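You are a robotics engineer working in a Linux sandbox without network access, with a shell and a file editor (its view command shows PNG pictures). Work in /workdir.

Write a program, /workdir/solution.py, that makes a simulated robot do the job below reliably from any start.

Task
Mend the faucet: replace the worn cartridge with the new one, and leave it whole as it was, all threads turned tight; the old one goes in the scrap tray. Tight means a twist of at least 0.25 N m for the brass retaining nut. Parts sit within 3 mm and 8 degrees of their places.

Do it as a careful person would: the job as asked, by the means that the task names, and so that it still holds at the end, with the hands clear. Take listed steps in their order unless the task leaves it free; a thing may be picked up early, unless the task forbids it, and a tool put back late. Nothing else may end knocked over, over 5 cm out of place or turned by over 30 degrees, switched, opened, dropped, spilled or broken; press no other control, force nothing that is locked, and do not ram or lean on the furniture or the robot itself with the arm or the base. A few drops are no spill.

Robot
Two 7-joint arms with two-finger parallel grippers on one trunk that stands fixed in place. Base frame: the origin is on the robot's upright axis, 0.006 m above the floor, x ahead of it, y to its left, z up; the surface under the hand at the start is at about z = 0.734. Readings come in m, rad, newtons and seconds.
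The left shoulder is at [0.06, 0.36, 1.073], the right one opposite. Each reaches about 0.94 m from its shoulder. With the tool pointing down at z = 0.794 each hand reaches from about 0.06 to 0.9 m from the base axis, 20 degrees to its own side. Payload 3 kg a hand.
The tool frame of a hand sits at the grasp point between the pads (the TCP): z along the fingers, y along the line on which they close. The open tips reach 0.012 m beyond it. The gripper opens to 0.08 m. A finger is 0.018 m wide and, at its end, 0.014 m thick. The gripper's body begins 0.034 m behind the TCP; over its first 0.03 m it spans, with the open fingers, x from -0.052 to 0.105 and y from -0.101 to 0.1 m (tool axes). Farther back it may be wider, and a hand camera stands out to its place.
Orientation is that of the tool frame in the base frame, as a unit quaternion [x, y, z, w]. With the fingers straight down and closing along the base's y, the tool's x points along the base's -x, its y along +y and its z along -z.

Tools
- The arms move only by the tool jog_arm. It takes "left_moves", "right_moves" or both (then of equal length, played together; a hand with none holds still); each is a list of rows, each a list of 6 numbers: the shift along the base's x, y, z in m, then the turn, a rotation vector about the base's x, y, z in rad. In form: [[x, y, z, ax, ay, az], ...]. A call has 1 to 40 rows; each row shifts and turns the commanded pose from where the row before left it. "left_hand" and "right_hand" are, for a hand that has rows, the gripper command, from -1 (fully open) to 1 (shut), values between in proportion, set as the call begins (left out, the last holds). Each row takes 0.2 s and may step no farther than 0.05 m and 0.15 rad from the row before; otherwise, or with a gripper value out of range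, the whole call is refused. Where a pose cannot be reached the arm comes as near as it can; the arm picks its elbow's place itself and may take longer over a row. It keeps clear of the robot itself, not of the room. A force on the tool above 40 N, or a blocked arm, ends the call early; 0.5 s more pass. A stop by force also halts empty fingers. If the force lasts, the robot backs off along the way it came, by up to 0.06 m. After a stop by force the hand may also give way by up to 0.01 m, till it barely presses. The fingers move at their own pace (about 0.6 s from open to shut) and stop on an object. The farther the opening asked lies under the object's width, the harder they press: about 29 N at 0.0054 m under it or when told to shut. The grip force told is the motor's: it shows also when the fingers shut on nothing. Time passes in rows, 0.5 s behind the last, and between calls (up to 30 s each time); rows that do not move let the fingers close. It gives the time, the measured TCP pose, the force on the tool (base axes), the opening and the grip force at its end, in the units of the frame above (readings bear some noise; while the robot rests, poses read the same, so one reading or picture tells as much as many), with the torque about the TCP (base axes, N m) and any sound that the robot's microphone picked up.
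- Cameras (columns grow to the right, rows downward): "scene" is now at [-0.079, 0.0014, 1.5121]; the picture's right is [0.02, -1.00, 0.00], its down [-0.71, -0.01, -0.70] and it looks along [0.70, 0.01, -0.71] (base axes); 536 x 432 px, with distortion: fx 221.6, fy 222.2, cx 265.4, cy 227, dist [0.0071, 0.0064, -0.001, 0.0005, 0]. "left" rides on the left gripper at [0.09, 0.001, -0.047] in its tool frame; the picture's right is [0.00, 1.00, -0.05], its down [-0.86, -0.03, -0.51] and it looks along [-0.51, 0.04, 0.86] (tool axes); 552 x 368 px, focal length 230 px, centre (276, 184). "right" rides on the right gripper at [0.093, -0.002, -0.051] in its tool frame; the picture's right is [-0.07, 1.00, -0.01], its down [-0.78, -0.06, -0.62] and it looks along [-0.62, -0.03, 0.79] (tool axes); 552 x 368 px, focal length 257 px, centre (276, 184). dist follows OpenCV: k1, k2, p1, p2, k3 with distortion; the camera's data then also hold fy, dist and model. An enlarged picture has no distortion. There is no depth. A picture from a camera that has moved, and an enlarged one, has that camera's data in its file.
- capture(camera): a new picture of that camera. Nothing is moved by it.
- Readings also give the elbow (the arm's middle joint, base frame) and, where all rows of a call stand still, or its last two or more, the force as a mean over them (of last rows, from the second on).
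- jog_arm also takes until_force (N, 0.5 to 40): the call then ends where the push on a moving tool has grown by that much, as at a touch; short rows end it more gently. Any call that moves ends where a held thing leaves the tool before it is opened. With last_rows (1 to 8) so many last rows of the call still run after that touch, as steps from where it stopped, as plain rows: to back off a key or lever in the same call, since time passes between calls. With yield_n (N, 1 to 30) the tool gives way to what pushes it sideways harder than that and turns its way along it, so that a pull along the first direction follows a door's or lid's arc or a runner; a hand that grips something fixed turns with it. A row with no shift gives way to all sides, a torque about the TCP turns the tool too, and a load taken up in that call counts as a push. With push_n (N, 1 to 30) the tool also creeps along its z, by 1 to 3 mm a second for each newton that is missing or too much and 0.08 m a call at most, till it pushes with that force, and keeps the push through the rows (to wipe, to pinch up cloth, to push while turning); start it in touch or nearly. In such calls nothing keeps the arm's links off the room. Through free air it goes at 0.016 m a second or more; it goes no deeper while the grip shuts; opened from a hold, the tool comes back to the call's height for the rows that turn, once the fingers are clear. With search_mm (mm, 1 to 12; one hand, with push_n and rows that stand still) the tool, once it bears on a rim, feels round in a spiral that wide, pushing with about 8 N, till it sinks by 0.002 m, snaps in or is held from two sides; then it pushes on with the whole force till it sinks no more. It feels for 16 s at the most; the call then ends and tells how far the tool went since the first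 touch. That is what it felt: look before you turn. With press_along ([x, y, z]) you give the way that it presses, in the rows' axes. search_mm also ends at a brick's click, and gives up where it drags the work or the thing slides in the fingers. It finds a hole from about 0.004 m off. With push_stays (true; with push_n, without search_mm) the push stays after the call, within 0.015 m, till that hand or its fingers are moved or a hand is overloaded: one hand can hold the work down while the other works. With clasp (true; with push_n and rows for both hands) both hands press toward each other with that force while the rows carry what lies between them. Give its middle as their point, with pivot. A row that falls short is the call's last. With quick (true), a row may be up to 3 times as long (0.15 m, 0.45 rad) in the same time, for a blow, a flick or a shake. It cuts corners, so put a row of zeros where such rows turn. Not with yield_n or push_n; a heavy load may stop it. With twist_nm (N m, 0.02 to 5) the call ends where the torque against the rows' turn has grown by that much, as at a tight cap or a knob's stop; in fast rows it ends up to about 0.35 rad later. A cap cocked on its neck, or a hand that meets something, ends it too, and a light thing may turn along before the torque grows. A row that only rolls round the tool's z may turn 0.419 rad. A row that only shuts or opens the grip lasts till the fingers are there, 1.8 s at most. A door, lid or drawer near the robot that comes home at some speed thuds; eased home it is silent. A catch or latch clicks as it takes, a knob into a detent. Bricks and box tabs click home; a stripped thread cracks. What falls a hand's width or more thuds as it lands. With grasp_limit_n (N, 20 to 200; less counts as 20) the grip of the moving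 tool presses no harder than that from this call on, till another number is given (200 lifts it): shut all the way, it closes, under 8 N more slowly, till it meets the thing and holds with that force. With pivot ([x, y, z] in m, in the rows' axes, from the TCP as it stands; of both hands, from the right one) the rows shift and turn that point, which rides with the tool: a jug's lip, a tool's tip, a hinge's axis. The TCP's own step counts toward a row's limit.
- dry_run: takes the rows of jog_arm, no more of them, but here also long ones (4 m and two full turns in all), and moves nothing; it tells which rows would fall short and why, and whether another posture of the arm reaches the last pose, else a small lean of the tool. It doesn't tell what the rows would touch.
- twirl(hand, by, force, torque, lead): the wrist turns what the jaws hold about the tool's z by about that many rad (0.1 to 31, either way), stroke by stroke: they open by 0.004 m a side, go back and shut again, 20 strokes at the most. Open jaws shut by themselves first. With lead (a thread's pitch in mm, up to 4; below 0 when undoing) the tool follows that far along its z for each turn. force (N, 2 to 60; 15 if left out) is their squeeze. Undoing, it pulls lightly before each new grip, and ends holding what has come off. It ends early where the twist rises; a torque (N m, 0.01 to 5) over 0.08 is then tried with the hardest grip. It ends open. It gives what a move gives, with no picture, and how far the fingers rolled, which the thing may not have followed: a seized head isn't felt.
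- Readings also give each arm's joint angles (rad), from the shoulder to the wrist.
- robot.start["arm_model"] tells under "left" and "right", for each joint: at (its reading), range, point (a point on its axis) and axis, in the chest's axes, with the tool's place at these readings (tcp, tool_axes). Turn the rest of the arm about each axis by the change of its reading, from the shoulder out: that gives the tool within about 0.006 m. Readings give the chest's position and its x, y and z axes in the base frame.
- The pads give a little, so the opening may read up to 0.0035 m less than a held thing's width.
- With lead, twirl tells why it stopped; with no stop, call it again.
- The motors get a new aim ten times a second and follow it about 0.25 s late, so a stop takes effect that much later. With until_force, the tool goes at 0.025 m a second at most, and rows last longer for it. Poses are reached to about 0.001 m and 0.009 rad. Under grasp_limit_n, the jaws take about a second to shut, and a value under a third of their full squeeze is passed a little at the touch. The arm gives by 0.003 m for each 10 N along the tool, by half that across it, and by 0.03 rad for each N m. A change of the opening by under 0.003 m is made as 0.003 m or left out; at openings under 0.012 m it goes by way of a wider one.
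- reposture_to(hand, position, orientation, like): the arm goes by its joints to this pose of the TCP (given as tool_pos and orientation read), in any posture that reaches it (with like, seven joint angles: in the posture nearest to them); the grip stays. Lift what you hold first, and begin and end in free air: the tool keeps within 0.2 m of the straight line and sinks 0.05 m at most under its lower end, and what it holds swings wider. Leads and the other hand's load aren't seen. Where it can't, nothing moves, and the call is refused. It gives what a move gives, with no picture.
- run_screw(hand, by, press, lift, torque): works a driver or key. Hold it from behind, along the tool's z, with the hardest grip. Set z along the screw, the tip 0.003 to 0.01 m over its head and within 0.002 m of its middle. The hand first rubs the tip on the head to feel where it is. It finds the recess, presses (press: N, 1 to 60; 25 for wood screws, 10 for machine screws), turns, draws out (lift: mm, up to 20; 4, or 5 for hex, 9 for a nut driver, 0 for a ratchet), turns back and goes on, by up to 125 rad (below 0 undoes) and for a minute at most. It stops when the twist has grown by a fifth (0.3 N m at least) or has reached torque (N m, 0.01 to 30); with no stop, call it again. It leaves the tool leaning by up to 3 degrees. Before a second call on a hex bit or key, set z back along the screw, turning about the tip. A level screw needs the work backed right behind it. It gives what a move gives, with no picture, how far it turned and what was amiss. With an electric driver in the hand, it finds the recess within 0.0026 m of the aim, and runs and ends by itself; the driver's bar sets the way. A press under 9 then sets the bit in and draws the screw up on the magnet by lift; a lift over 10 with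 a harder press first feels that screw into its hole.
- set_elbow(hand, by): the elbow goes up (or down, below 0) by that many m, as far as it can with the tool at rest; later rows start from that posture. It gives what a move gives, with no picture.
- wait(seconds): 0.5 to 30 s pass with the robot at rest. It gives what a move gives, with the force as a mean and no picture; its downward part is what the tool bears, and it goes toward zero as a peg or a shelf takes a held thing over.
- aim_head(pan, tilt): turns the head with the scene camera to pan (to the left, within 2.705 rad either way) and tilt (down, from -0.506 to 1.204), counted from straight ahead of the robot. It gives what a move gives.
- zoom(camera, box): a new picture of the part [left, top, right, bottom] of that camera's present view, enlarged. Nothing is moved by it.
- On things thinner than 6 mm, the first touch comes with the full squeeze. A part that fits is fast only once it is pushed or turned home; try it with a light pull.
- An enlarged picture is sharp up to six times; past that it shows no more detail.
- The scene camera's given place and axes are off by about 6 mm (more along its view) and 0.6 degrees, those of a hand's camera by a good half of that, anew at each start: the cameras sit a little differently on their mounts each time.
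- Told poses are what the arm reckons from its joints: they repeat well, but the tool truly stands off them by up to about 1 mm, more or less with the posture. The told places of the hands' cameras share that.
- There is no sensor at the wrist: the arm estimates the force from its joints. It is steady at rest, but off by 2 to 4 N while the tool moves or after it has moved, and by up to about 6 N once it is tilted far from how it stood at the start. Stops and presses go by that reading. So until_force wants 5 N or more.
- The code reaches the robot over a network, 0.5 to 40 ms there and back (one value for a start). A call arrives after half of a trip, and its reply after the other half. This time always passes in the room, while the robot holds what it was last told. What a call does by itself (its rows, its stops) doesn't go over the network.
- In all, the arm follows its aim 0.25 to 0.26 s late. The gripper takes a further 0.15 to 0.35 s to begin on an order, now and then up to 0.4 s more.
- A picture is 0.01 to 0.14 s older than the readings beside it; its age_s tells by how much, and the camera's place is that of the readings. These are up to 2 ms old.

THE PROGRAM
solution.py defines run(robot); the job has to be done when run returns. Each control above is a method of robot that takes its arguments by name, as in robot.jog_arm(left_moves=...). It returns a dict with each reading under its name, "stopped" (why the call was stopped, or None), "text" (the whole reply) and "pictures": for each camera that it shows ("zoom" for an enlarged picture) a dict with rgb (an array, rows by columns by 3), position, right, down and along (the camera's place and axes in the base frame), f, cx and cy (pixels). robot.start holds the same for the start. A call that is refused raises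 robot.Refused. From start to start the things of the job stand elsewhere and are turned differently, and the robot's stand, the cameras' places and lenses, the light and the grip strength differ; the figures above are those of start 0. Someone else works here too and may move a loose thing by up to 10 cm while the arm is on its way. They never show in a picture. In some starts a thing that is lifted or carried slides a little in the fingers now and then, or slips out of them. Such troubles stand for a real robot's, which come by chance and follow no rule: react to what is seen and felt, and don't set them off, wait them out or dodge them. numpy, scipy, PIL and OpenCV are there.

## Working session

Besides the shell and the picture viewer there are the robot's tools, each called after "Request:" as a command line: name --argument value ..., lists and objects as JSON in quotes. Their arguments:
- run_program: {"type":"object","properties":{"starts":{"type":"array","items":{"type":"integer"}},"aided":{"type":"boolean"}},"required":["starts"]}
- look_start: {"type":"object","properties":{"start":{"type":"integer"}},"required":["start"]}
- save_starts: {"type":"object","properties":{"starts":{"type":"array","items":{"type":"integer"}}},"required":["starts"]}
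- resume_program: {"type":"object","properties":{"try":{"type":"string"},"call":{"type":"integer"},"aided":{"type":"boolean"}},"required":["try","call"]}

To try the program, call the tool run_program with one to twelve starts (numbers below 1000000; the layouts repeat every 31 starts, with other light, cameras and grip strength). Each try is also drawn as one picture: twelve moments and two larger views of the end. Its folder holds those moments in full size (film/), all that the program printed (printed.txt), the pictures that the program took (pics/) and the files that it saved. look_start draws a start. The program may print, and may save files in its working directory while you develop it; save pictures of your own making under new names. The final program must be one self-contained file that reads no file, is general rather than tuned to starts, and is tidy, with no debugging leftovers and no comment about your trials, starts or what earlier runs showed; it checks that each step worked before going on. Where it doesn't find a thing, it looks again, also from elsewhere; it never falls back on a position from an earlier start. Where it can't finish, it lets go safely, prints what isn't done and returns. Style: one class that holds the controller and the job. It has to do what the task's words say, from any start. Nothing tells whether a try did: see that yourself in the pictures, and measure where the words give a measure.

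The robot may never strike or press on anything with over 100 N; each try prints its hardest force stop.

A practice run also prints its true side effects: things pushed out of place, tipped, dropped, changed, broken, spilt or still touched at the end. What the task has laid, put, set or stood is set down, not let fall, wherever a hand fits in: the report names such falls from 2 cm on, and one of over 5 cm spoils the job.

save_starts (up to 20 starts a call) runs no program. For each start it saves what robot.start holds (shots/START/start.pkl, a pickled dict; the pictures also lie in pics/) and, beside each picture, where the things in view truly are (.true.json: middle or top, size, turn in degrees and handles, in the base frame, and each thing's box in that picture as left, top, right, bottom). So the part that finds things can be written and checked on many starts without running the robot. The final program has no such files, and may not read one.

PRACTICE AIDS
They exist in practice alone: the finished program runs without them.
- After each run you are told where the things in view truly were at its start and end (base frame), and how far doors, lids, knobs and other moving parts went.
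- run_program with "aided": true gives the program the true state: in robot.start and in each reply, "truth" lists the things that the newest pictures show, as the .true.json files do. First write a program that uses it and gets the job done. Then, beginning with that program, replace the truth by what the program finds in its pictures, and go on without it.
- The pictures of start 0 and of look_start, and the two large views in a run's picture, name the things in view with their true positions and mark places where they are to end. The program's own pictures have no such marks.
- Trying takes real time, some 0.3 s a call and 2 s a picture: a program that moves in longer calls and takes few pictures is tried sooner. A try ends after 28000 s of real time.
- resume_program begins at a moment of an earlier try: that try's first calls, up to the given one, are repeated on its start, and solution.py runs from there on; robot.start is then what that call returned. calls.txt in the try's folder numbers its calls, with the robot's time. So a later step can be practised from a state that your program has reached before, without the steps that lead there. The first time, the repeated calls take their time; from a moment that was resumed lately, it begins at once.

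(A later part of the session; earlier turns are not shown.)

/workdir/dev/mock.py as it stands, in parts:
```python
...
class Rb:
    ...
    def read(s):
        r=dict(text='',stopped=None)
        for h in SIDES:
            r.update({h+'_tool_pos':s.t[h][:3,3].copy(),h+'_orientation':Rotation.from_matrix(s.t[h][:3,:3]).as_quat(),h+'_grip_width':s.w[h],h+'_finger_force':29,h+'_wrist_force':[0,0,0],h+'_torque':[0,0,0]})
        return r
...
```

View /workdir/pics/m.png

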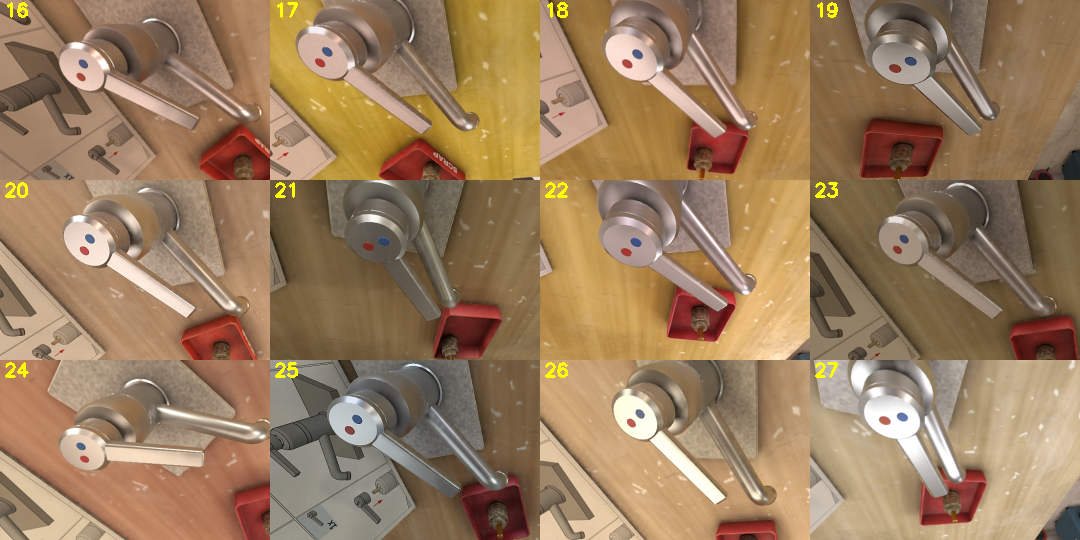

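View /workdir/pics/m2.png

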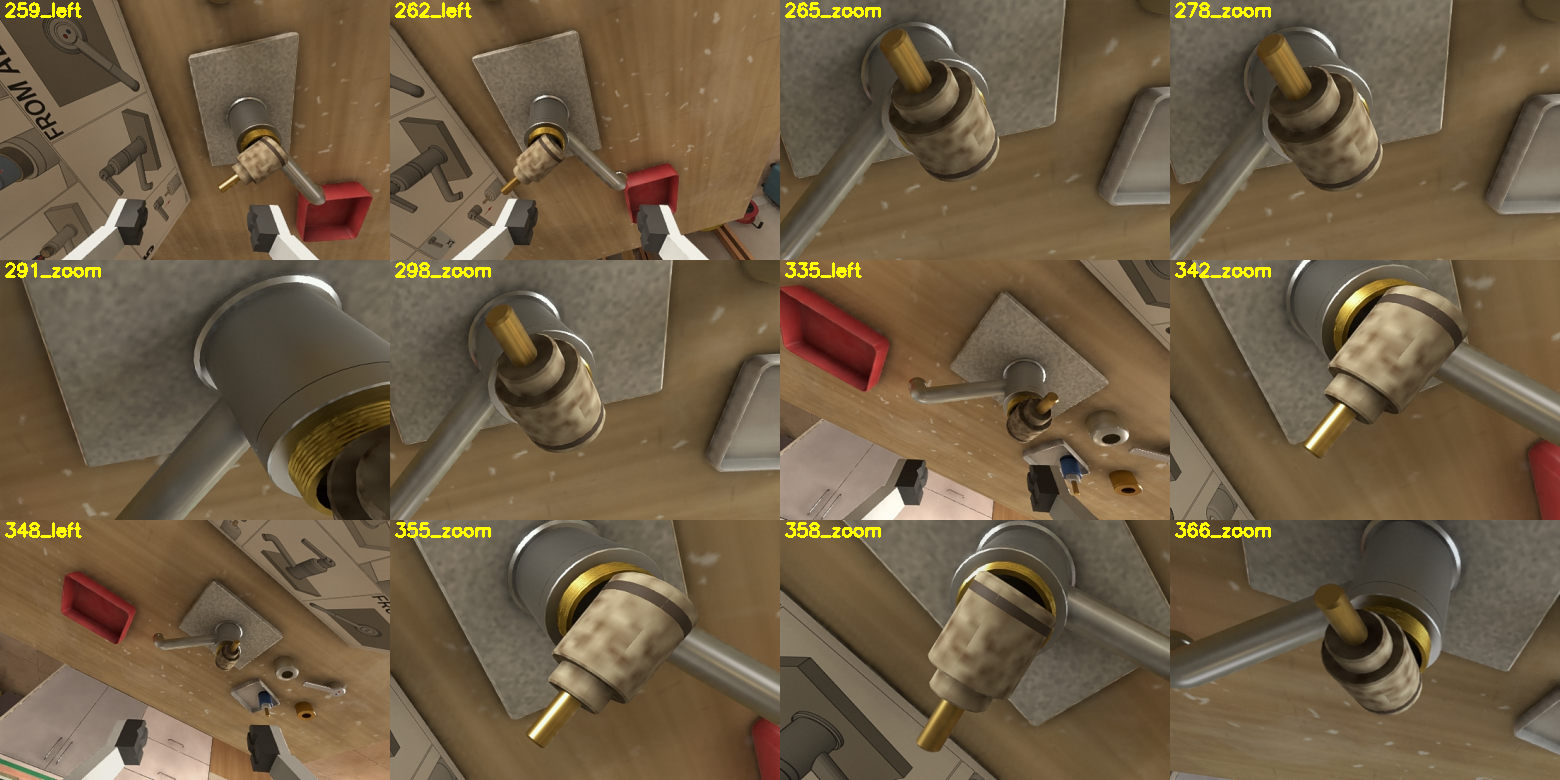

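```bash
cd /workdir && wc -l solution.py && cat src/*.py | diff -q - solution.py; ls dev/src_035 2>/dev/null; python -c "import ast,sys; ast.parse(open('solution.py').read()); print('parses')"; grep -nE "open\(|imwrite|pickle|truth|np\.load|\.save\(" solution.py; grep -nE "^class |^def " solution.py; cat mk.sh; ls -la --time-style=full-iso solution.py; ls -d */ | head -30
```

```text
1457 solution.py
00_head.py
10_class.py
20_vision.py
30_motion.py
40_find.py
50_handle.py
60_job.py
parses
125:class FaucetRepair:
1456:def run(robot):
#!/bin/sh
cd /workdir
if [ "$1" = dev ]; then shift; cat src/[0-9]*.py dev/wrap.py dev/full.py "$@" > solution.py; else cat src/[0-9]*.py > solution.py; fi
python -c "import ast;ast.parse(open('solution.py').read())"; python -m pyflakes solution.py 2>/dev/null; wc -l solution.py
-rw-r--r-- 1 agent agent 79504 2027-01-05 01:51:15.744088057 +0000 solution.py
dev/
pics/
runs/
shots/
src/
start0/
```

```bash
cd /workdir && cat dev/src_035/[0-9]*.py | cmp - solution.py && echo "solution.py is the version tried in run 035"; ls runs | tail -14
```

```text
solution.py is the version tried in run 035
034_start223
034_start226
035_start16
035_start17
035_start18
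035_start19
035_start20
035_start21
035_start22
035_start23
035_start24
035_start25
035_start26
035_start27
```

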